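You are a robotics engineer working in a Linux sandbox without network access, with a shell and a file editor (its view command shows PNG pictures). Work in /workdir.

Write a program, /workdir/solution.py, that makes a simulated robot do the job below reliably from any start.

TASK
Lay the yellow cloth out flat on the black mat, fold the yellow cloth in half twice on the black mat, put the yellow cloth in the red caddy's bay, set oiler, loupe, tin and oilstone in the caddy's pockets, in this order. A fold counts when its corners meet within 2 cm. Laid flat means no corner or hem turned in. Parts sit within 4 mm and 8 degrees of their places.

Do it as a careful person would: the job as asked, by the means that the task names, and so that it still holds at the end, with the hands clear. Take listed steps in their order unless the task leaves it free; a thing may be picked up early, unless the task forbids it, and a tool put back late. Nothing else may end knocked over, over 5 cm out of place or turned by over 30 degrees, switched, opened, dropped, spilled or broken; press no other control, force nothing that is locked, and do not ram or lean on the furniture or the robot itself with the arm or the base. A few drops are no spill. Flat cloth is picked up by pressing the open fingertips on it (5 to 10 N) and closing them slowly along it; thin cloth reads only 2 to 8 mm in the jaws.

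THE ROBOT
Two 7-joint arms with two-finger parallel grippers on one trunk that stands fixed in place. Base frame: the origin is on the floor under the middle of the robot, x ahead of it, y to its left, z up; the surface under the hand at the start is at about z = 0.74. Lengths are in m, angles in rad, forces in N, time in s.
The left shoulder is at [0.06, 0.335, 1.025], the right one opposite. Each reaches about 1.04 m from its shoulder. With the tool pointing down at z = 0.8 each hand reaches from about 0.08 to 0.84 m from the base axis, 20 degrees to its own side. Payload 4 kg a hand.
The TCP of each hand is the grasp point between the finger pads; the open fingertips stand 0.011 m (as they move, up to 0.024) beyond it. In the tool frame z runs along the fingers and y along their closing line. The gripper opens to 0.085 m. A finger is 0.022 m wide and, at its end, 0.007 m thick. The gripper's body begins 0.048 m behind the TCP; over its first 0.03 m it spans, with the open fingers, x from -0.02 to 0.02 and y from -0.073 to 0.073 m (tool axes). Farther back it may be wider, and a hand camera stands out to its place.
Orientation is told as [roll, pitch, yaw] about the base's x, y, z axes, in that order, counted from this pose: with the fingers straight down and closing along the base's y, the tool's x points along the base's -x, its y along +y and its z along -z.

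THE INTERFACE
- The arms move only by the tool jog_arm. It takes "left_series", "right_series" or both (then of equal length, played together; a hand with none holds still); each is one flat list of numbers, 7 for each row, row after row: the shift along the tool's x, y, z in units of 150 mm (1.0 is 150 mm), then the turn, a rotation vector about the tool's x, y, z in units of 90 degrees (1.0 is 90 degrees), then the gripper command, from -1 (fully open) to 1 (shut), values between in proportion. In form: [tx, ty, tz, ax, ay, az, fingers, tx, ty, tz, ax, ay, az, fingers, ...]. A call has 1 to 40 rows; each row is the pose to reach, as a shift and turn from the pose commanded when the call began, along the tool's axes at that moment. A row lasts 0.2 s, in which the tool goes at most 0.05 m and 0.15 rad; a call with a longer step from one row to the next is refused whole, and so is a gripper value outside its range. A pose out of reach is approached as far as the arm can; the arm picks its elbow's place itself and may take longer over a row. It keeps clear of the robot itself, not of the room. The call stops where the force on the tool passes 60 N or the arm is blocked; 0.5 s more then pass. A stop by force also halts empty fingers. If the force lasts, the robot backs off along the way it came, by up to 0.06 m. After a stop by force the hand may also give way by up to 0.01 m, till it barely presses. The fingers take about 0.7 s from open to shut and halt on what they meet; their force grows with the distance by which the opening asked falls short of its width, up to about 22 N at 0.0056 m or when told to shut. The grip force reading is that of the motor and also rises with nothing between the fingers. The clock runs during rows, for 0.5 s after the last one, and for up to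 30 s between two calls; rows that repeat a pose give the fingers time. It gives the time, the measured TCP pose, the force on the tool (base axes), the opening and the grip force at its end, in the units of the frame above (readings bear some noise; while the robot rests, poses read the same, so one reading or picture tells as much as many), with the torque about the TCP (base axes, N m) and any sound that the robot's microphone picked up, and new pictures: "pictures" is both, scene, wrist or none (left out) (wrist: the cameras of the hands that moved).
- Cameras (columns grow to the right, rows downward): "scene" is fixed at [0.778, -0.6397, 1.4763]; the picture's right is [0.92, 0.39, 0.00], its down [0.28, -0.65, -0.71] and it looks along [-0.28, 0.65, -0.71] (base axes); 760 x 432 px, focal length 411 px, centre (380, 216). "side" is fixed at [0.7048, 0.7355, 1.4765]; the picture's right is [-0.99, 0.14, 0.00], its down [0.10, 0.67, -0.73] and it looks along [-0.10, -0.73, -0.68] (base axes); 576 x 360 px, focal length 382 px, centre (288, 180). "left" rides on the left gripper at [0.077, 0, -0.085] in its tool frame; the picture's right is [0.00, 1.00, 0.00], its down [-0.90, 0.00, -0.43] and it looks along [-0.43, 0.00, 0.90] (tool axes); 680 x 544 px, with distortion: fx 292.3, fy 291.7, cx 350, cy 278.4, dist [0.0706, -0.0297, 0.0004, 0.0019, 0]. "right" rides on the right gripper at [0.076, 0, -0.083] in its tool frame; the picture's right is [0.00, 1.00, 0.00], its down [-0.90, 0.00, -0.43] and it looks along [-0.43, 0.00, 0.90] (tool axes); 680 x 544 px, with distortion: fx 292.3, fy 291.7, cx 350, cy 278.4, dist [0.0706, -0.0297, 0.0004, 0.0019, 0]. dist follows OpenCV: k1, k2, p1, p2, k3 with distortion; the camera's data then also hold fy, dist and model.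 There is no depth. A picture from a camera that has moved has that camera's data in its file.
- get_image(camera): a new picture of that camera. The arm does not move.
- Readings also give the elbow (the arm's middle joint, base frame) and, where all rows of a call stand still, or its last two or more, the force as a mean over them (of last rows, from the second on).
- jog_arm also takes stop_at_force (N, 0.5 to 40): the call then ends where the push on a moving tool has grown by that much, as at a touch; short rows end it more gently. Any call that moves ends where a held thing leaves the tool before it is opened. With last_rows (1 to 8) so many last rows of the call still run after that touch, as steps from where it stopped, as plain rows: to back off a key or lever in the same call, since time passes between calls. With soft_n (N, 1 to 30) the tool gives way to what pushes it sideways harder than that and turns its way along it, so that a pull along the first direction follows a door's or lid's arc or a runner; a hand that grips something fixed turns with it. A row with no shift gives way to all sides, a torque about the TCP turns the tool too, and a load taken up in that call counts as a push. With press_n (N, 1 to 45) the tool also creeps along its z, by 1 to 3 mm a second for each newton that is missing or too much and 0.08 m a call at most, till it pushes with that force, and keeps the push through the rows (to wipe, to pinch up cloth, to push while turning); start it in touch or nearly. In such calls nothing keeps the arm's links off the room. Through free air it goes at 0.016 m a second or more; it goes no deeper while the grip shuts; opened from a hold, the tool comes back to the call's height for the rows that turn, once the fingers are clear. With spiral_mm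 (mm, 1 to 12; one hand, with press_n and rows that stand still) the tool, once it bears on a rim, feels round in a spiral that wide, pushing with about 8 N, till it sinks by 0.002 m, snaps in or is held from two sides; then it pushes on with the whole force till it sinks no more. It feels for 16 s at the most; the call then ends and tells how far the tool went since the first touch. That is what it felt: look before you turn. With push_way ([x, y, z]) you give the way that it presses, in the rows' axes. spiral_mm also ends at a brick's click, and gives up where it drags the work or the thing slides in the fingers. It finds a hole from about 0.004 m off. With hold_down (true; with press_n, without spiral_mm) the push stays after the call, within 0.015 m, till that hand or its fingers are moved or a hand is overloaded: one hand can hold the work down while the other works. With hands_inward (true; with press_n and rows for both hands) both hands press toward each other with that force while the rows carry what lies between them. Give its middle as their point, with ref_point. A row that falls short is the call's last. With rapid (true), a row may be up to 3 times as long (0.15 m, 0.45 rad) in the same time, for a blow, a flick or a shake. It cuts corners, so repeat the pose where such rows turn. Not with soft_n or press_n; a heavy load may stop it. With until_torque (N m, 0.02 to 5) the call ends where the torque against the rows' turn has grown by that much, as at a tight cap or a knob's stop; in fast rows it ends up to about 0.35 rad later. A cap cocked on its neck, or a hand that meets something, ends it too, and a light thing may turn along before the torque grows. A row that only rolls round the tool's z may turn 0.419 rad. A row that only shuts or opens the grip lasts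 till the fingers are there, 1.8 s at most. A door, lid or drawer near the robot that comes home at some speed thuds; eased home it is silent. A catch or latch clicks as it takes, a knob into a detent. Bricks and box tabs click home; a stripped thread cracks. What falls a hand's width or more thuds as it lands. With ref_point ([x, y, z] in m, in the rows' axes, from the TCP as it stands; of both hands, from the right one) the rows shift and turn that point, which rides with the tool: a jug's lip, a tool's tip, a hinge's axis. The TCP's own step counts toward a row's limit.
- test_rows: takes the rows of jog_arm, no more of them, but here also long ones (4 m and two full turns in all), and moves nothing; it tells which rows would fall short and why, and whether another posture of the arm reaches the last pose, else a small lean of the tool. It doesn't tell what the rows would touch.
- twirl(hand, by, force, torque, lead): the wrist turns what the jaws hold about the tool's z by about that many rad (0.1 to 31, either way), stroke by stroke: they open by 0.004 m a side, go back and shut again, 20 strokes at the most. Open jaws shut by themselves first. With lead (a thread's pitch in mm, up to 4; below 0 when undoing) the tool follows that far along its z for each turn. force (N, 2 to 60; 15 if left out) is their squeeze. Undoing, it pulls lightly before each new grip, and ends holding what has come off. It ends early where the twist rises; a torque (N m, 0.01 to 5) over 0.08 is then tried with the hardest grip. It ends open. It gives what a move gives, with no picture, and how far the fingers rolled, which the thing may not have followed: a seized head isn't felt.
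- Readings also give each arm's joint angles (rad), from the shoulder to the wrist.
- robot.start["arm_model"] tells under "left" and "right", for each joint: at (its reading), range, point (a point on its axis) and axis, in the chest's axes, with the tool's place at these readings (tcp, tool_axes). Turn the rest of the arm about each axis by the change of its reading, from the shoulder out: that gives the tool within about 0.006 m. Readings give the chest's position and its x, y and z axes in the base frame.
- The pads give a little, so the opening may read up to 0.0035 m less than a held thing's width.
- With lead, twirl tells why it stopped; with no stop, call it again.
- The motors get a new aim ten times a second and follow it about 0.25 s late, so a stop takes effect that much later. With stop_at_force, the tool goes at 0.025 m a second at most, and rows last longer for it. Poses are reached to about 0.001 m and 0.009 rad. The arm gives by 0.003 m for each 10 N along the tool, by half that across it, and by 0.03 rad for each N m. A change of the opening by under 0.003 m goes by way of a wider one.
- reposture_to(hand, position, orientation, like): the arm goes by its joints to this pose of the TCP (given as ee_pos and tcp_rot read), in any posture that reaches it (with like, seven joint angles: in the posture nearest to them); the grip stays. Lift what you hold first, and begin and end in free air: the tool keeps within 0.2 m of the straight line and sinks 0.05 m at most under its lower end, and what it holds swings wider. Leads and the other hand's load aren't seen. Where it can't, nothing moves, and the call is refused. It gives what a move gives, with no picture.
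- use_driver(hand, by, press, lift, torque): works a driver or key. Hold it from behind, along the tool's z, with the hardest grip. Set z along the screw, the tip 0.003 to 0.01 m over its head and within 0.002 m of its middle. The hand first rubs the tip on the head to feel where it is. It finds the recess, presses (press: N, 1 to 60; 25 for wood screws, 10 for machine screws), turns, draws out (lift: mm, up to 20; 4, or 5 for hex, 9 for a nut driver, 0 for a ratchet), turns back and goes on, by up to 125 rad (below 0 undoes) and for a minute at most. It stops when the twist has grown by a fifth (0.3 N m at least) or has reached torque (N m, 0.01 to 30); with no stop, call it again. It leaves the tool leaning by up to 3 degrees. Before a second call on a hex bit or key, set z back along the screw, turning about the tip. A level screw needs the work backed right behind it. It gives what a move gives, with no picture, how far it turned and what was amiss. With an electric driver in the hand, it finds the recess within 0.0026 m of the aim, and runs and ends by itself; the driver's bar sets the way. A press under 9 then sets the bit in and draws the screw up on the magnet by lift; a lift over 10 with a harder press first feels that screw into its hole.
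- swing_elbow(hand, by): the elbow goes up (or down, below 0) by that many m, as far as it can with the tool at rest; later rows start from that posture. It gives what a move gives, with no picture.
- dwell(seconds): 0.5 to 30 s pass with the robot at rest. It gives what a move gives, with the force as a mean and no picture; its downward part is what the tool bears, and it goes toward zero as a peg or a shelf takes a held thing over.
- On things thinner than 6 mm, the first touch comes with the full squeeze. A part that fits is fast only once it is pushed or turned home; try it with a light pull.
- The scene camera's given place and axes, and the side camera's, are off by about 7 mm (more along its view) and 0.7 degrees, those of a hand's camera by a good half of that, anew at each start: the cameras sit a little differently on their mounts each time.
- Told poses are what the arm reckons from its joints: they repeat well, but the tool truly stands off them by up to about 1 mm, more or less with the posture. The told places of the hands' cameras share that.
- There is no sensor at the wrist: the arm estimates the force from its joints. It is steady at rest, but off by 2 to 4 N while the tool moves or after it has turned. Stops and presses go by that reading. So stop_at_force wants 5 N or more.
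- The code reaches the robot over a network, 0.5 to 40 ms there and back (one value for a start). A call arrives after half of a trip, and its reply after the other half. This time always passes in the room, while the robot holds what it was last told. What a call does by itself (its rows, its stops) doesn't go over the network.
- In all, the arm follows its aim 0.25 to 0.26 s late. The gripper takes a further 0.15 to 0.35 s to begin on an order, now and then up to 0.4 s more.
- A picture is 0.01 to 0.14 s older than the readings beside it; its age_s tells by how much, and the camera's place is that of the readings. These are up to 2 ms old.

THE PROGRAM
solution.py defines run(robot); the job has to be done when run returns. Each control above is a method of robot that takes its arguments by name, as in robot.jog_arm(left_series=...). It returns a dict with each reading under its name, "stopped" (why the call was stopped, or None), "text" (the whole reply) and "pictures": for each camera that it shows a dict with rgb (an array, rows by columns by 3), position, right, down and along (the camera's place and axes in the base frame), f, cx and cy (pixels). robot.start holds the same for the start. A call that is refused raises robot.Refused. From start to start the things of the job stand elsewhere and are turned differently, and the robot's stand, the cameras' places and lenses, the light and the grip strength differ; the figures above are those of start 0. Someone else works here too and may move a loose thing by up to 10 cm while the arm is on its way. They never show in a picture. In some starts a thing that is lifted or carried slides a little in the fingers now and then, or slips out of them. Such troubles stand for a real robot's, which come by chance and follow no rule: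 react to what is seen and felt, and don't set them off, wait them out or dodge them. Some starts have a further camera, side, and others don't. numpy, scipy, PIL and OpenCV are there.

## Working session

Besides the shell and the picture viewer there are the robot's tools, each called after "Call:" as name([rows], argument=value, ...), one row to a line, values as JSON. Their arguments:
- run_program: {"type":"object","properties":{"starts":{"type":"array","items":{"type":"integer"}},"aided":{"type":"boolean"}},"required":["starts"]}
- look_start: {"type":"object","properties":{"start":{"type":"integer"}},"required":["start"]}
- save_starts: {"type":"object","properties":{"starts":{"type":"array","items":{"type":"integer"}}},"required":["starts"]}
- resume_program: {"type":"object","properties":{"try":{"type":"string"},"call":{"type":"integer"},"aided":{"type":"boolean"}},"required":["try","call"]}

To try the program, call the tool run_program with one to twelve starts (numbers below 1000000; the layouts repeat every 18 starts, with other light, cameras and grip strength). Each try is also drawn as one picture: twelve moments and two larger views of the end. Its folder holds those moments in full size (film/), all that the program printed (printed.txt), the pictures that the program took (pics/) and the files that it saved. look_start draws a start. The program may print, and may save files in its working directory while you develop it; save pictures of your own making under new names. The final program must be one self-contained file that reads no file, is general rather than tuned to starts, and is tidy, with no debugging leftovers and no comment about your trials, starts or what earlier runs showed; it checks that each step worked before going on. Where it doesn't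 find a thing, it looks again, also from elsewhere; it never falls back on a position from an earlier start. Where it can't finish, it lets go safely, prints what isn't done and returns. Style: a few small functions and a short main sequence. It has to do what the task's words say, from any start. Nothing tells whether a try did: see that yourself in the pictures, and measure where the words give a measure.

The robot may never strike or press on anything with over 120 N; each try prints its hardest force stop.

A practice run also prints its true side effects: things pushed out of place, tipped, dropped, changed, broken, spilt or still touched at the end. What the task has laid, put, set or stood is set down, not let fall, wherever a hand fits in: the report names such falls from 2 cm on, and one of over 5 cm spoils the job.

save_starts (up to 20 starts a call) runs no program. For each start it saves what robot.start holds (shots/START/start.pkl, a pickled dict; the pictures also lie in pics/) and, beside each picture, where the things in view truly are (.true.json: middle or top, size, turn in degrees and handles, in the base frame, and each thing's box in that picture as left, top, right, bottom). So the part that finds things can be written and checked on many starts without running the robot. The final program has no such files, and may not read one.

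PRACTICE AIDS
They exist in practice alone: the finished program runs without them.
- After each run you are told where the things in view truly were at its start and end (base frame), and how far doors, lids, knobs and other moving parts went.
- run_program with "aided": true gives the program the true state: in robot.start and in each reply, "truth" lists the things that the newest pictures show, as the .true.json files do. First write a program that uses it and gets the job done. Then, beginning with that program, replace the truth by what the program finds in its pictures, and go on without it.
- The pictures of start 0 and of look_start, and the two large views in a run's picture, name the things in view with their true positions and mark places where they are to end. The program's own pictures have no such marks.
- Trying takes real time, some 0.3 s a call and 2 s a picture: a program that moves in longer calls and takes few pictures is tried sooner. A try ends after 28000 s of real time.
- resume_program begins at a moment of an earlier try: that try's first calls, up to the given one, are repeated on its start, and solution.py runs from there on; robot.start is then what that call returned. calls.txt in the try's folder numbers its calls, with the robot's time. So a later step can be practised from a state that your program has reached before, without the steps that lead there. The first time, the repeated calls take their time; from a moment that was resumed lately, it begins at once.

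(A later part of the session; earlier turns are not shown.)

View /tmp/m.png

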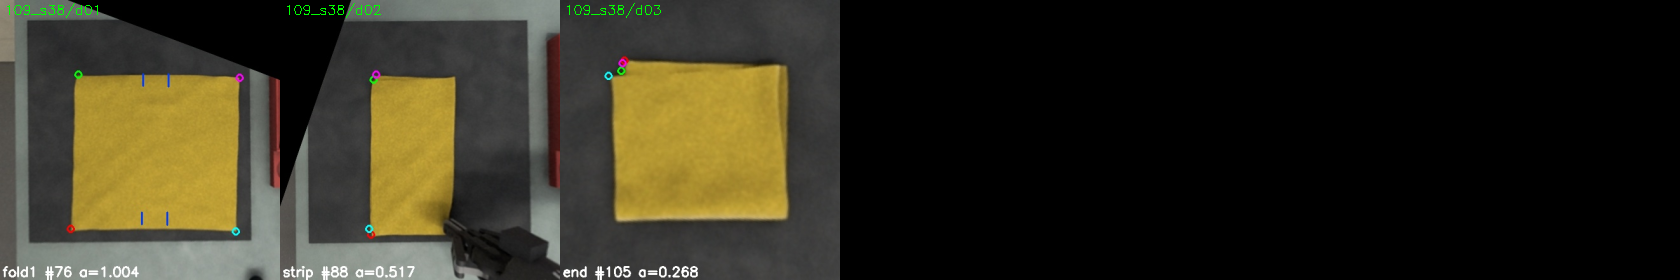

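```bash
cd /workdir && ls dev | head -100 && wc -l dev/a_head.py dev/b_motion.py dev/c_vision.py dev/d_cloth.py dev/e_parts.py dev/f_main.py dev/dbg.py && cat dev/d_cloth.py | head -420
```

```text
a_head.py
b_motion.py
c_vision.py
cz.py
d_cloth.py
dbg.py
dry.py
dry2.py
dry3.py
e1.py
e10.py
e11.py
e12.py
e13.py
e14.py
e15.py
e16.py
e17.py
e18.py
e19.py
e2.py
e20.py
e21.py
e22.py
e23.py
e24.py
e25.py
e26.py
e27.py
e28.py
e29.py
e3.py
e30.py
e31.py
e32.py
e33.py
e34.py
e35.py
e36.py
e37.py
e4.py
e40.py
e41.py
e42.py
e43.py
e44.py
e5.py
e6.py
e7.py
e8.py
e9.py
e_parts.py
ed.py
ev.py
f1.py
f_main.py
fake.py
fk.py
folds.py
hems.py
last.sh
lib0.py
lint.py
mk.sh
mont.py
movedp.py
nips.py
off.py
old_d_cloth.py
pin.py
pin2.py
res.py
seq.py
show.sh
shown.sh
ss.py
sum.py
t34.sh
t35.sh
t36.sh
t37.sh
t_mat.py
tagv.py
trace.py
x2.sh
x_common.py
   95 dev/a_head.py
  210 dev/b_motion.py
  196 dev/c_vision.py
  665 dev/d_cloth.py
  300 dev/e_parts.py
   35 dev/f_main.py
   71 dev/dbg.py
 1572 total


# ---------------------------------------------------------------- seeing the cloth

def resampled(outline, step=0.002):
    closed = ndimage.gaussian_filter1d(outline, 1.5, axis=0, mode="wrap")
    closed = np.vstack([closed, closed[:1]])
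    run = np.concatenate([[0], np.cumsum(np.linalg.norm(np.diff(closed, axis=0), axis=1))])
    ticks = np.arange(0, run[-1], step)
    return np.stack([np.interp(ticks, run, closed[:, k]) for k in (0, 1)], 1)


def spot_cloth(view):
    """The outline of the broadest yellow patch, a point every 2 mm, or None."""
    plan = Plan(view.ground(view.centre, MAT_Z)[0], 0.45, MAT_Z + 0.002, 0.001)
    mask = np.uint8(view.sample(plan.points, view.mask(YELLOW)) > 0.5)
    broad = cv2.distanceTransform(mask, cv2.DIST_L2, 3) * plan.step
    if broad.max() < 0.016:
        return None
    labels = cv2.connectedComponents(mask)[1]
    outline = resampled(plan.outlines(labels == labels.flat[broad.argmax()])[0])
    LAST[:] = [view, outline]  #DBG
    return outline


def openness(outline):
    return area(outline) / HEMS.prod()


def depth_in(outline, point):
    return cv2.pointPolygonTest(np.float32(outline), tuple(map(float, point)), True)


def on_mat(mat, outline, margin=0.004):
    return np.abs(to_frame(mat, outline)).max() < MAT_SIDE / 2 - margin


def corners_of(outline):
    """The four corners of a roughly oblong outline: near right, far right, far left, near left."""
    frame = box_of(outline)[0]
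    local = to_frame([*frame[:2], wrap(frame[2], np.pi / 2)], outline)
    return outline[np.argmax(local @ SQUARE.T, axis=0)]


def box_corners(outline):
    frame, sides = box_of(outline)
    return corners_of(from_frame(frame, SQUARE * sides / 2))


def hem_corners(outline):
    """Where the hems of a nearly open cloth point to, and how far its corners stay short of that."""
    corners = []
    for seen in corners_of(outline):
        points = at_height(np.roll(outline, -np.linalg.norm(outline - seen, axis=1).argmin(), 0), 1.0)
        x, y, scale = np.cross(np.cross(points[22], points[50]), np.cross(points[-22], points[-50]))
        corners.append((x / scale, y / scale) if scale > 0.0015 else seen)
    return np.array(corners), np.array([-depth_in(outline, corner) for corner in corners]).clip(0)


def sides_of(outline):
    """The distances from corner to corner: right, far, left and near side."""
    corners = corners_of(outline)
    return np.linalg.norm(corners - np.roll(corners, -1, 0), axis=1)


def lies_flat(mat, outline):
    """Whether the whole cloth shows, each hem at its full length."""
    short = min(np.max(np.tile(hems, 2) - sides_of(outline)) for hems in (HEMS, HEMS[::-1]))
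    dbg("FLAT?", round(openness(outline), 3), sides_of(outline).round(3), on_mat(mat, outline))  #DBG
    return on_mat(mat, outline) and openness(outline) > 0.97 and short < 0.009


class Tip:
    """A point of the cloth's outline, with the outline's inner angle there and the way inward."""

    def __init__(self, outline, index, arm=8):
        self.outline, self.index, self.point = outline, index, outline[index]
        start = bearing(outline[(index + arm) % len(outline)] - self.point)
        self.angle = (bearing(outline[index - arm] - self.point) - start) % (2 * np.pi)
        self.inward, self.depth = start + self.angle / 2, 0.008


def tips_of(outline, widest=2.4):
    """The outline's tips; two that lie close together are approached askew, so that a pinch takes only one."""
    tips = [Tip(outline, index) for index in range(len(outline))]
    least = ndimage.minimum_filter1d([tip.angle for tip in tips], 17, mode="wrap")
    tips = [tip for tip, angle in zip(tips, least) if tip.angle == angle < widest]
    for first, second in zip(tips, tips[1:] + tips[:1]):
        close = np.linalg.norm(first.point - second.point) < 0.042
        if close and depth_in(outline, (first.point + second.point) / 2) < -0.003:
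            first.inward, second.inward = first.inward - 0.6, second.inward + 0.6
            first.depth = second.depth = 0.004
    return tips


def hem_doubt(first, second):
    """How little the outline from one tip on to the next looks like a whole hem with two clean corners."""
    run = np.roll(first.outline, -first.index, 0)[:(second.index - first.index) % len(first.outline)]
    chord = second.point - first.point
    bulge, length = (run - first.point) @ leftward(unit(chord)), 0.002 * len(run)
    misfit = max(HEMS[0] - (length + np.linalg.norm(chord)) / 2, 0) / 0.025 + max(length + 0.004 - HEMS[1], 0) / 0.008
    skew = sum(max((tip.angle - 1.75) / 0.3, (1.5 - tip.angle) / 0.6, 0) ** 2 for tip in (first, second))
    return misfit ** 2 + (bulge.min() / 0.015) ** 2 + (bulge.max() / 0.025) ** 2 + skew


def pairs_to_try(outline, held):
    """Pairs of tips to lift the cloth by, best first: likely hems, then tips that lie far apart."""
    ranked, opened = [], openness(outline) > 0.6
    for first, second in itertools.permutations(tips_of(outline), 2):
        length = np.linalg.norm(first.point - second.point)
        again = sum(any(np.linalg.norm(tip.point - xy) < 0.06 for xy in held) for tip in (first, second))
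        doubt = hem_doubt(first, second) + (2 * again if opened else 20 * (again == 2) + 5 * (len(held) == 1))
        if doubt < (40 if opened else 9):
            ranked.append((doubt - 40, True, (first, second)))
        if first.angle < second.angle and length > 0.19:
            ranked.append((20 - 30 * length + 20 * (again == 2) + max(first.angle, 1.7) + max(second.angle, 1.7), False, (first, second)))
    return sorted(ranked, key=lambda entry: entry[0])


# ---------------------------------------------------------------- handling the cloth

# The cloth is lifted to `hang` plus `over`, turned by `turn`, and drawn down over `run` along `way` to `end`.
Lay = namedtuple("Lay", "end way run hang turn over", defaults=[0.0])


def finger_reach(gap):
    """How far the fingertips stand beyond the TCP."""
    return 0.025 - 2.4 * max(gap - 0.012, 0) ** 2


def tips_at(p):
    return p[:3] + finger_reach(p[6]) * tool_axes(p)[:, 2]


def regapped(p, gap):
    """The pose with another gap and the fingertips as far out as before."""
    place = tips_at(p) - finger_reach(gap) * tool_axes(p)[:, 2]
    return pose(place, place[2], p[3], gap, p[4:6])


def tips_pose(xy, z, heading, gap, lean):
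    """The pose with the fingertips at xy and their lowest edge at z."""
    p = pose(xy, z, heading, gap, lean)
    axes = tool_axes(p)
    p[:3] -= finger_reach(gap) * axes[:, 2]
    p[2] += np.abs(axes[2, :2]) @ [0.011, 0.007 + gap / 2]
    return p


def on_tips(hand, xy, z, heading, gap, way=None, lean=(0.0, 0.0)):
    """The same, with as much added lean, outward or along `way`, as reach requires."""
    way = direction(outward(hand, xy)) if way is None else way
    for more in np.arange(0, 1.5, 0.02):
        p = tips_pose(xy, z, heading, gap, lean + more * way)
        if reachable(hand, p):
            break
    return p


def level_pinch(hand, xy, heading, gap, turn=0.0, lean=(0.0, 0.0)):
    """A pose with both fingertips level on the cloth, the wrist free to turn on by `turn`."""
    out = outward(hand, xy)
    twist = wrap(heading - out, np.pi)
    way = direction(out + twist)
    p = on_tips(hand, xy, MAT_Z, out + wrap(twist + turn / 2, np.pi) - turn / 2, gap, way, lean)
    return on_tips(hand, xy + unit(p[4:6]) * min(0.04 * np.linalg.norm(p[4:6]), 0.008), MAT_Z, p[3], gap, way, lean)


def tip_pinch(hand, tip, deeper=0.0, turn=0.0, gap=PINCH_GAP):
    """A pose with a finger on either side of a tip, turned off that as little as reach allows."""
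    out, spot = outward(hand, tip.point), tip.point + (tip.depth + deeper) * direction(tip.inward)
    for heading in out + wrap(tip.inward - out, np.pi) * np.linspace(1, 0, 11):
        p = level_pinch(hand, spot, heading, gap + 2 * deeper, turn)
        if np.linalg.norm(p[4:6]) < 0.55:
            break
    return p


def feasible(stations, obstacles):
    """Whether the hands can take each of these sets of poses, clear of each other and of the things about."""
    for poses in stations:
        for hand, p in poses.items():
            too_flat = p[2] < MAT_Z + 0.05 and np.linalg.norm(p[4:6]) > MAX_LEAN
            if too_flat or not reachable(hand, p) or stretch(hand, p) < ARM_FOLDED or clearance(body(hand, p), obstacles) < 0.002:
                return False
        if len(poses) == 2 and arms_apart(poses) < 0.008:
            return False
    return True


def arranged(wishes, obstacles):
    """Poses for both hands' (xy, z, heading, gap, lean), leaned off that as little as reach and room allow."""
    def poses(more, least_gap):
        return {hand: tips_pose(xy, z, heading, max(gap, least_gap), lean + extra)
                for (hand, (xy, z, heading, gap, lean)), extra in zip(wishes.items(), more.reshape(2, 2))}

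    def slack(more):
        opened = poses(more, PINCH_GAP)
        reach = [ARM_REACH - 0.002 - stretch(hand, p) for hand, p in opened.items()]
        room = [clearance(body(hand, p), obstacles) - 0.005 for hand, p in opened.items()]
        return 10 * np.array([arms_apart(opened) - 0.01, *reach, *room])

    best = minimize(lambda more: more @ more, np.zeros(4), constraints={"type": "ineq", "fun": slack},
                    method="SLSQP", options={"maxiter": 25, "ftol": 1e-4})
    return poses(best.x, 0.0)


def carry(rig, stations, **options):
    return rig.move({hand: [poses[hand] for poses in stations] for hand in stations[0]}, **options)


def raised(poses, dz, gap=None):
    return {hand: changed(p, dz=dz, gap=gap) if dz < 0.04 else leaned(hand, changed(p, dz=dz, gap=gap))
            for hand, p in poses.items()}


def middle_of(poses):
    return np.mean([tips_at(p)[:2] for p in poses.values()], axis=0)


def moved(poses, place, turn, height):
    """The poses shifted and turned as one, so that the middle of their fingertips is at this place."""
    return {hand: on_tips(hand, from_frame([*place, turn], tips_at(p)[:2] - middle_of(poses)),
                          MAT_Z + height, p[3] + turn, p[6]) for hand, p in poses.items()}


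def lay_stations(poses, lay):
    """The way up until the cloth hangs free, and the slanting way down that draws it out."""
    start, top = lay.end - lay.run * lay.way, lay.hang + lay.over
    up = [moved(poses, middle_of(poses), 0, part * top) for part in (0.5, 1)]
    up += [moved(poses, start + part * (middle_of(poses) - start), (1 - part) * lay.turn, top) for part in (0.5, 0)]
    down = [moved(poses, start + part * lay.run * lay.way, lay.turn, height * lay.hang + 0.003)
            for part, height in ((0, 1), (0.33, 0.76), (0.9, 0.1), (1, 0))]
    return up, down


def holding(rig, hands):
    return [hand for hand in hands if 0.0005 < rig.gap(hand) < 0.016]


def touch_down(rig, poses):
    """Bring the open fingertips down to the cloth; false if they meet something or do not get there."""
    rig.travel({**{other(hand): aside(other(hand), p) for hand, p in poses.items()}, **raised(poses, 0.12)})
    carry(rig, [raised(poses, 0.055)], speed=0.12)
    free = carry(rig, [raised(poses, dz) for dz in (0.03, 0.006)], stop_at_force=10)
    return free and all(rig.is_at(hand, p) for hand, p in poses.items())


def downward(rig, hands):
    """Straight down, in the tools' axes."""
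    return unit(-sum(tool_axes(rig.pose(hand))[2] for hand in hands)).tolist()


def shut_along(rig, poses):
    """Press the fingertips down and shut them slowly; false if cloth that springs off a finger cuts that short."""
    rows, count = {}, int(max(map(rig.gap, poses)) / 0.0035) + 2
    for hand, p in poses.items():
        p = changed(p, rig.pose(hand)[2] - regapped(p, rig.gap(hand))[2])
        rows[hand] = [regapped(p, gap) for gap in np.pad(np.linspace(rig.gap(hand), 0, count), 2, "edge")]
    return rig.play(rows, press_n=9, push_way=downward(rig, poses))


def rise(rig, hands, *heights, gap=None, **options):
    return carry(rig, [raised(rig.poses(hands), dz, gap) for dz in heights], **options)


def pinch(bench, poses):
    """Press the open fingertips on the cloth, shut them along it and lift a little; true if all hands hold it."""
    rig = bench.rig
    if touch_down(rig, poses) and any(shut_along(rig, poses) for _ in range(12)) and holding(rig, poses) == list(poses):
        rise(rig, poses, 0.022, gap=0, speed=0.04)
        if holding(rig, poses) == list(poses):
            return True
    dbg("PINCH FAILED")  #DBG
    let_go(bench, poses)
    return False


def let_go(bench, hands, gap=PINCH_GAP):
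    """Open and rise, leaving the cloth behind; gives the places of the fingertips."""
    rig, poses = bench.rig, bench.rig.poses(hands)
    shut = {hand: rig.gap(hand) for hand in hands if rig.grip[hand] == 0}
    gap = max([gap] + [thickness + 0.008 for thickness in shut.values()])
    carry(rig, [raised(poses, 0, gap)])
    top = raised(poses, 0.12)
    if len(top) == 2 and arms_apart(top) < 0.005:
        top = arranged({hand: (tips_at(p), tips_at(p)[2], p[3], gap, poses[hand][4:6]) for hand, p in top.items()}, bench.obstacles())
    carry(rig, [raised(poses, 0.015, gap), raised(poses, 0.035, gap), raised(top, 0, gap)])
    for hand, thickness in shut.items():
        if thickness < 2 * EMPTY and clings(rig, hand):
            dbg("SLIP SNAG")  #DBG
            return trail(bench, hand)
    return [tips_at(p)[:2] for p in poses.values()]


def clings(rig, hand):
    """Whether cloth stays at the open fingertips, however high they go."""
    for _ in range(2):
        view, tips = rig.picture(hand), tips_at(rig.pose(hand))
        share = view.sample(Plan(tips, 0.025, tips[2] - 0.01, 0.005).points, view.mask(YELLOW)).mean()
        dbg("CLINGS?", hand, share)  #DBG
        if share < 0.2:
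            return False
        rise(rig, [hand], 0.14)
    return True


def lay_out(bench, hands, stations, speed):
    """Lay the held cloth down and let go; a hand that is left holding it alone trails it over the mat."""
    rig, (up, down) = bench.rig, stations
    if not (carry(rig, up, speed=speed, hold=2) and carry(rig, down, speed=speed)):
        dbg("SLIP", rig.state["stopped"])  #DBG
        if len(hands) == 2 and len(holding(rig, hands)) == 1:
            return trail(bench, *holding(rig, hands))
    return let_go(bench, hands)


def side_of(mat):
    """1 if the mat lies to the left, else -1."""
    return 1 if nearest_hand(mat) == "left" else -1


def trail(bench, hand):
    """Let the cloth hang from one hand and lay it down along the mat's diagonal."""
    rig, mat = bench.rig, bench.mat
    way = direction(mat[2] + side_of(mat) * np.pi / 4)
    way, run = (way, 0.44) if hand == nearest_hand(mat) else (-way, 0.25)
    end, p = mat[:2] + 0.17 * way, rig.pose(hand)
    rig.go(other(hand), max((aside(other(hand), xy) for xy in (p, end, end - run * way)), key=lambda q: abs(q[1])))
    return lay_out(bench, [hand], lay_stations({hand: p}, Lay(end, way, run, 0.39, outward(hand, end) - p[3], 0.12)), 0.21)


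def give_up(bench, hands):
    """End a fold that has gone wrong, by trailing the cloth over the mat with a hand that still holds it."""
    dbg("SLIP give up", bench.rig.state["stopped"], [bench.rig.gap(hand) for hand in HANDS])  #DBG
    keep = holding(bench.rig, hands)[:1]
    let_go(bench, [hand for hand in hands if hand not in keep])
    if keep:
        trail(bench, *keep)
    bench.cloth = bench.mat[:2]


# ---------------------------------------------------------------- spreading

def plan_drape(bench, tips, is_hem, deeper, flip):
    """Pinch poses at two tips and the lay that is to follow, or None if the hands cannot do it."""
    mat, plans = bench.mat, []
    for left, right in (tips, tips[::-1]):
        line = left.point - right.point
        if is_hem:
            body_beyond = ((left.outline.mean(0) - right.point) @ leftward(line) < 0) != flip
            way, run = direction(mat[2]) * (-1 if body_beyond else 1), 0.35
            end = from_frame(mat, [-0.17 if body_beyond else 0.135, bench.lane])
        else:
            way, run = direction(mat[2] - side_of(mat) * np.pi / 4), 0.29
            end = mat[:2] + 0.03 * way
        across = bearing(leftward(way)) % np.pi
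        poses = {hand: tip_pinch(hand, tip, deeper, wrap(across - bearing(line))) for hand, tip in zip(HANDS, (left, right))}
        lay = Lay(end, way, run, 0.315, wrap(across - bearing(tips_at(poses["left"]) - tips_at(poses["right"]))))
        if abs(lay.turn) < 2.2 and feasible(sum(lay_stations(poses, lay), [poses, raised(poses, 0.12)]), bench.obstacles()):
            plans.append((max(np.linalg.norm(p[4:6]) for p in poses.values()) + 0.1 * abs(lay.turn), poses, lay))
    return min(plans, key=lambda plan: plan[0])[1:] if plans else None


def drape(bench, outline, held, deeper):
    """Let the cloth hang between both hands and lay it out; gives where they let go, None without a fit pair of tips."""
    rig = bench.rig
    for cost, is_hem, tips in pairs_to_try(outline, held)[:10]:
        plan = plan_drape(bench, tips, is_hem, deeper, flip=openness(outline) > 0.95)
        dbg("PAIR", round(cost, 2), is_hem, [(np.round(t.point, 3).tolist(), round(t.angle, 2)) for t in tips], plan is not None)  #DBG
        if plan:
            poses, lay = plan
            dbg_cloth(f"{'hem' if is_hem else 'far'} {cost + 40 * is_hem:.1f}", bench, poses)  #DBG
            return lay_out(bench, HANDS, lay_stations(rig.poses(), lay), 0.18) if pinch(bench, poses) else []
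    return None


def shake_out(bench, outline, held, misses):
    """Pinch an outlying tip and trail the cloth over the mat by it; gives where the hand let go."""
    away, plans = np.mean(held or outline, axis=0), []
    for hand in (nearest_hand(bench.mat), other(nearest_hand(bench.mat))):
        for tip in sorted(tips_of(outline, np.pi), key=lambda tip: 0.04 * tip.angle - np.linalg.norm(tip.point - away)):
            poses = {hand: tip_pinch(hand, tip, 0.004 * (misses % 3))}
            if feasible([poses], bench.obstacles() + [0, 0, 0, 0.008]):
                plans.append(poses)
    if not plans:
        raise Failure("no hand can get at the cloth")
    poses = plans[misses % len(plans)]
    dbg_cloth("one", bench, poses)  #DBG
    return trail(bench, *poses) if pinch(bench, poses) else []


def smooth(bench, outline, way):
    """Draw the cloth over the mat by its near (-1) or far (1) corners, which pulls the wrinkles out.

    If one of them is turned in, it is first slid out over the mat's side and back: the edge peels out what is tucked under.
    """
    def station(shift):
        return {hand: on_tips(hand, spot + shift, MAT_Z, outward(hand, spot), 0.02) for hand, spot in zip(HANDS, spots)}

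    rig, mat, pair = bench.rig, bench.mat, [3, 0] if way < 0 else [2, 1]
    (ideal, lacks), seen = (values[pair] for values in hem_corners(outline)), corners_of(outline)[pair]
    side, plans = 1 - 2 * lacks.argmax(), [(seen, 0.026, 0.0)]
    if openness(outline) > 0.88 and lacks.max() > 0.009:
        over = min(1.4 * lacks.max() + 0.012, 0.05)
        plans.insert(0, (ideal, over + 0.02, side * (MAT_SIDE / 2 + over) - to_frame(mat, ideal[lacks.argmax()])[1]))
    for (corners, inset, swerve), reach in itertools.product(plans, (-0.158, -0.145, -0.13) if way < 0 else (0.15, 0.13, 0.11)):
        angle = bearing(corners[0] - corners[1]) - np.pi / 2
        spots = [from_frame([*corner, angle], [-0.026 * way, inward * inset]) for corner, inward in zip(corners, (-1, 1))]
        poses = station(0)
        ends = moved(poses, from_frame(mat, [reach, bench.lane]), mat[2] - angle, 0.0)
        halfway = moved(poses, (middle_of(poses) + middle_of(ends)) / 2, (mat[2] - angle) / 2, 0.0)
        stations = [station(swerve * leftward(direction(mat[2]))), poses, halfway, ends]
        if feasible(stations, bench.obstacles()):
            dbg_cloth(f"{'wipe' if swerve else 'drag'} {way}", bench, poses)  #DBG
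            if touch_down(rig, poses):
                carry(rig, [raised(poses, -0.0005)], speed=0.02, hold=1)
                carry(rig, [raised(poses, -0.0005) for poses in stations], speed=0.05)
            rise(rig, HANDS, 0.02, 0.12)
            return
```

```bash
cd /workdir && sed -n '421,900p' dev/d_cloth.py
```

```text
def iron(bench, hand, corner, way, span, height):
    """Hold the cloth down with one fingertip, `span` inside a corner, while the other strokes that corner out along `way`."""
    stroke = [{hand: changed(level_pinch(hand, corner - (span - gap / 2) * way, bearing(way) + np.pi / 2, gap, lean=0.05 * way), height)}
              for gap in np.linspace(0, span, int(span / 0.004))]
    for poses in stroke:
        poses[hand][3] = stroke[0][hand][3]
    if feasible(stroke, bench.obstacles()):
        if touch_down(bench.rig, stroke[0]):
            carry(bench.rig, stroke[:1] + stroke, speed=0.03, hold=2)
        rise(bench.rig, [hand], 0.02, 0.12)


def square_on(mat, outline):
    return abs(wrap(box_of(outline)[0][2] - mat[2], np.pi / 2)) < 0.3


def touch_up(bench, outline):
    """Pull a nearly open cloth smooth, ending on the mat's near part, and stroke its corners flat; gives its outline."""
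    mat, flaws = bench.mat, []
    while openness(outline) > 0.72 and square_on(mat, outline) and (len(flaws) < 2 or flaws[-1] < flaws[-2] - 0.008):
        for way in (1, -1) if to_frame(mat, bench.cloth)[0] < -0.005 else (-1, 1, -1):
            if openness(outline) > 0.72 and square_on(mat, outline) and not (way > 0 and lies_flat(mat, outline)):
                smooth(bench, outline, way)
                outline = bench.see_cloth()
        if openness(outline) > 0.97 and not lies_flat(mat, outline):
            corners, lacks = hem_corners(outline)
            corner, hand = corners[lacks.argmax()], "left" if lacks.argmax() > 1 else "right"
            dbg_cloth(f"iron {lacks.argmax()}", bench)  #DBG
            iron(bench, hand, corner, unit(corner - corners.mean(0)), min(2 * lacks.max() + 0.03, FULL_GAP), -0.0005)
            outline = bench.see_cloth()
        if openness(outline) < 0.93 or lies_flat(mat, outline):
            break
        flaws.append(2 * HEMS.sum() - sides_of(outline).sum())
    return outline


def spread(bench):
    """Hang the cloth up and lay it down until it lies flat on the mat; gives its outline."""
    mat, held, misses, history = bench.mat, [], 0, []
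    while bench.rig.state["time"] < PATIENCE:
        outline = bench.see_cloth() if misses else touch_up(bench, bench.see_cloth())
        if lies_flat(mat, outline) and square_on(mat, outline):
            return outline
        history.append(openness(outline))
        afresh = misses > 2 or not on_mat(mat, bench.cloth) or max(history) < max(history[:-3], default=-1) + 0.03
        other_hem = history[-1] < np.clip(max(history[:-1], default=0) + 0.03, 0.72, 0.95)
        ends = None if afresh else drape(bench, outline, held if other_hem else [], 0.004 * misses)
        if ends is None:
            ends, history = shake_out(bench, outline, held, misses), []
        if ends and not on_mat(mat, bench.cloth):
            bench.survey()
        if ends:
            held, bench.cloth = ends, mat[:2]
        misses = 0 if ends else misses + 1
    raise Failure("the cloth could not be laid flat")


# ---------------------------------------------------------------- folding

def crease_pinches(bench, outline):
    """Pinch poses at the middles of the near and the far hem, leaning clear of each other; None without room."""
    far_hand, corners, roll = nearest_hand(bench.mat), box_corners(outline), -side_of(bench.mat) * np.pi
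    near, far = corners[::3].mean(0), corners[1:3].mean(0)
    along = unit(far - near)
    near, far = near + (0.012 - depth_in(outline, near)) * along, far - (0.012 - depth_in(outline, far)) * along
    for splay, bend in sorted(itertools.product(np.arange(0, MAX_LEAN, 0.04), np.arange(0, 0.55, 0.1)), key=sum):
        poses = {other(far_hand): level_pinch(other(far_hand), near, bearing(along), 0.04, roll, splay * along),
                 far_hand: level_pinch(far_hand, far, bearing(along), 0.04, 0.0, bend * along)}
        if feasible([poses, raised(poses, 0.12)], bench.obstacles()):
            return poses
    return None


def halving_stations(bench, poses, way):
    """The way up until the halves hang together, and the way that lays them out.

    Where both hands reach past the table's edge, the halves are drawn up over it, which wipes their corners flat.
    """
    def station(xy, height, lean):
        leans = {hand: (1 - 1.5 * lean) * p[4:6] + (0.5 if hand == nearest_hand(mat) else -1) * lean * way for hand, p in poses.items()}
        return arranged({hand: (xy + tips_at(p)[:2] - middle, MAT_Z + height, p[3], 0.0, leans[hand]) for hand, p in poses.items()},
                        bench.obstacles())

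    mat, side, middle = bench.mat, side_of(bench.mat), middle_of(poses)
    x, end = np.linalg.norm(tips_at(poses["left"])[:2] - middle) - 0.165, np.clip(0.1 - side * mat[1], -0.12, -0.01)
    route = [(y, 0.03) for y in np.linspace(OFF_TABLE, end + 0.04, 5)] if side > 0 else [(end + 0.2, 0.135), (end + 0.09, 0.096)]
    route = [(from_frame(mat, [x, side * y]), height) for y, height in route + [(end, 0.008)]]
    return ([station(middle, 0.08, 0.1)] + [station(xy, 0.15, 0.3) for xy in np.linspace(middle, route[0][0], 5)],
            [station(xy, height, 0.4) for xy, height in route])


def halve(bench, outline):
    """Fold the cloth once: lift both ends of the crease and lay the halves out. The near hand keeps its hold."""
    rig, free, way = bench.rig, nearest_hand(bench.mat), direction(bench.mat[2] - side_of(bench.mat) * np.pi / 2)
    poses = crease_pinches(bench, outline)
    dbg_cloth("fold1", bench, poses or {})  #DBG
    if poses is None:
        bench.lane = -bench.lane
        smooth(bench, outline, 1)
    if poses is None or not pinch(bench, poses):
        return False
    up, down = halving_stations(bench, rig.poses(), way)
    bench.cloth = middle_of(down[-1]) - 0.08 * way
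    if not (carry(rig, up, speed=0.1, hold=2) and carry(rig, down, speed=0.1)):
        give_up(bench, HANDS)
        return False
    carry(rig, [{free: changed(down[-1][free], 0, run * way, 0.015)} for run in (0.001, 0.002, 0.003, 0.004, 0.045)], speed=0.04)
    let_go(bench, [free], 0.015)
    return True


def is_strip(mat, outline):
    """Whether the cloth lies folded once, corner on corner."""
    length, width = sides_of(outline)[[1 + side_of(mat), 1]]
    misfit = min((np.abs([length, width] - (hems + 0.003) * [1, 0.5]) / [0.012, 0.008]).max() for hems in (HEMS, HEMS[::-1]))
    dbg("STRIP?", round(openness(outline), 3), sides_of(outline).round(3), box_of(outline)[1].round(3), misfit.round(2))  #DBG
    return on_mat(mat, outline, 0) and misfit < 1 and 0.47 < openness(outline) < 0.55


def end_over_stations(bench, outline):
    """The ways to stand the strip's near end upright, to grip both its corners, and to lay it on the far end."""
    def station(*rows):
        return arranged({hand: (near + place[:2] @ axes, MAT_Z + place[2], angle + side * np.radians(heading), gap, lean @ axes)
                         for hand, (place, heading, gap, lean) in zip(hands, rows)}, bench.obstacles())

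    def swung(turn):
        middle, radius = (held[0] + held[1]) / 2, (held[1] - held[0]) / 2
        place = middle - radius * np.cos(turn), middle + radius * np.cos(turn), np.sqrt(2) * radius * np.sin(turn)
        return place, 180 - 28 * turn, 0.0, (-0.2 * turn, -0.6)

    def gripping(back, up, gap):
        return (0.02 - back, 0.02 - back, 0.004 + up), 135, gap, (0.49, 0.49)

    # Places are given from the open near corner: along the strip, toward its crease, and up.
    side, hands = side_of(bench.mat), (other(nearest_hand(bench.mat)), nearest_hand(bench.mat))
    near, far = box_corners(outline)[[3, 2] if side > 0 else [0, 1]]
    length, angle = np.linalg.norm(far - near), bearing(far - near)
    axes = np.array([direction(angle), direction(angle - side * np.pi / 2)])
    held = axes @ (tips_at(bench.rig.pose(hands[0]))[:2] - near)
    width = held[1] - 0.004
    stand = [station(swung(turn), gripping(0.032, up, 0.06)) for turn, up in ((0.3, 0.14), (0.7, 0.11), (1.15, 0.08), (1.6, 0.054))]
    grip = [station(swung(1.6), gripping(0, 0, gap)) for gap in (0.06, 0.06, 0.05, 0.04, 0.03, 0.02, 0.01, 0.0)]
    over = [station(((0.085, 0.1, 0.09), 120, 0.0, (-0.1, -0.9)), ((0.06, 0.026, 0.065), 110, 0.0, (0.4, 0.25))),
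            station(((length / 2, width, 0.11), 90, 0.0, (0, -1.1)), ((length / 2, 0.025, 0.11), 90, 0.0, (0, 0.1))),
            station(((length - 0.06, width, 0.055), 35, 0.0, (0, -0.9)), ((length - 0.063, 0.024, 0.055), 90, 0.0, (-0.3, 0.1))),
            station(((length - 0.023, width, 0.012), 0, 0.0, (0, -0.65)), ((length - 0.029, 0.023, 0.01), 90, 0.0, (-0.4, 0.1)))]
    return stand, grip, over


def fold_over(bench):
    """Fold the strip, of which one hand still holds an end, a second time."""
    rig, free = bench.rig, nearest_hand(bench.mat)
    rig.go(free, viewpoint(free, bench.cloth, 0.4, 1.5 * side_of(bench.mat), FULL_GAP))
    outline = spot_cloth(rig.picture(free))
    dbg_cloth("strip", bench)  #DBG
    if outline is not None and is_strip(bench.mat, outline):
        stand, grip, over = end_over_stations(bench, outline)
        rig.go(free, stand[0][free])
        if carry(rig, stand + grip, speed=0.07, hold=3) and holding(rig, HANDS) == list(HANDS) and carry(rig, over, speed=0.08):
            dbg_note(rig, f"over {[rig.gap(hand) for hand in HANDS]}")  #DBG
            ends = let_go(bench, (free, other(free)), 0.03)
            dbg_note(rig, "over released")  #DBG
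            way = direction(bearing(ends[0] - ends[1]) - side_of(bench.mat) * np.pi / 4)
            iron(bench, free, ends[0] + 0.036 * way, way, 0.06, 0.003)
            bench.cloth = ends[0] - 0.07 * way
            return True
    give_up(bench, HANDS)
    return False


def is_packet(outline):
    """Whether the cloth lies folded twice, corner on corner."""
    frame, sides = box_of(outline)
    # Where corners lie in steps, another one is the outermost as the direction changes a little.
    first, last = (outline[np.argmax(to_frame(frame + [0, 0, turn], outline) @ SQUARE.T, axis=0)] for turn in (-0.35, 0.35))
    step = np.linalg.norm(first - last, axis=1).max()
    dbg("PACKET?", round(openness(outline), 3), sides_of(outline).round(3), np.sort(sides).round(3), "step", step.round(3))  #DBG
    return step < 0.0165 and np.abs(np.sort(sides) - HEMS / 2).max() < 0.016 and area(outline) > 0.88 * sides.prod()


# ---------------------------------------------------------------- stowing

def in_bay(caddy, outline):
    return np.all(np.abs(to_frame(caddy, outline) - BAY) < BAY_SIDES / 2)


def tow_route(caddy, start, inward):
    """Places, heights and directions to swing the folded cloth round on the mat and draw it over the rim."""
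    pivot, final = start + TOW_ARM * direction(inward), caddy[2] + np.pi / 2
    turns = np.linspace(inward, final, int(abs(final - inward) / 0.3) + 1)
    way_in = [(from_frame(caddy, BAY + [0, y]), height, final) for y, height in ((0.16, 0.038), (0.07, 0.038), (-0.02, 0.02))
              if y < to_frame(caddy, pivot)[1] - TOW_ARM]
    swing = [(pivot - TOW_ARM * direction(turn), turn) for turn in turns]
    swing = [(xy, np.interp(to_frame(caddy, xy)[1], [0.18, 0.27], [0.038, 0.012]), turn) for xy, turn in swing]
    return swing + way_in + [(from_frame(caddy, BAY + [0, -0.065]), 0.005, final)]


def tow(bench, outline, crease, bite):
    """Pinch the middle of the last crease, the side nearest to `crease`, and draw the cloth into the bay; gives where it let go."""
    rig, hand, corners = bench.rig, nearest_hand(bench.caddy), box_corners(outline)
    middle = min((corners + np.roll(corners, 1, 0)) / 2, key=lambda xy: np.linalg.norm(xy - crease))
    inward = bearing(corners.mean(0) - middle)
    # One finger pins all four layers, `bite` inside the crease, while the other pushes the crease up against it.
    spot = middle + (bite - PINCH_GAP / 2 - depth_in(outline, middle)) * direction(inward)
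    p = level_pinch(hand, spot, inward - np.pi / 2, PINCH_GAP, np.pi / 2 - inward, 0.08 * direction(inward))
    dbg_cloth("stow", bench, {hand: p})  #DBG
    if not pinch(bench, {hand: p}):
        return spot
    dbg_note(rig, f"grip {rig.gap(hand)}"); dbg_snap(rig, hand, tips_at(rig.pose(hand)), 130)  #DBG
    rig.go(hand, *[on_tips(hand, xy, MAT_Z + height, p[3] + turn - inward, 0.0, lean=0.5 * direction(turn))
                   for xy, height, turn in tow_route(bench.caddy, spot, inward)], speed=0.08)
    dbg_note(rig, f"over towed {rig.gap(hand)}"); dbg_snap(rig, hand, tips_at(rig.pose(hand)), 130)  #DBG
    end = tips_at(rig.pose(hand))[:2]
    bench.cloth = end + 0.06 * direction(rig.pose(hand)[3] - p[3] + inward)
    release(rig, hand, 0.02)
    return end


def stow(bench):
    """Put the folded cloth in the bay; false if it is not, or does not stay, well folded."""
    crease = bench.cloth - 0.08 * direction(bench.mat[2])
    for bite in (0.02, 0.026, 0.015, 0.023, 0.03, 0.018):
        bench.find_caddy()
        outline = bench.see_cloth()
        if not is_packet(outline) or in_bay(bench.caddy, outline):
            dbg_cloth("end", bench)  #DBG
            return is_packet(outline)
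        crease = tow(bench, outline, crease, bite)
    return False


def put_cloth_away(bench):
    """Spread, fold and stow the cloth, beginning anew whenever a step does not come out right."""
    trouble = "the cloth could not be folded and stowed"
    for _ in range(12):
        try:
            if halve(bench, spread(bench)) and fold_over(bench) and stow(bench):
                return
        except (Failure, bench.rig.robot.Refused) as error:
            dbg("Failure (caught)", error, __import__("traceback").format_exc())  #DBG
            trouble = error
            stand_back(bench.rig)
    raise Failure(trouble)
```

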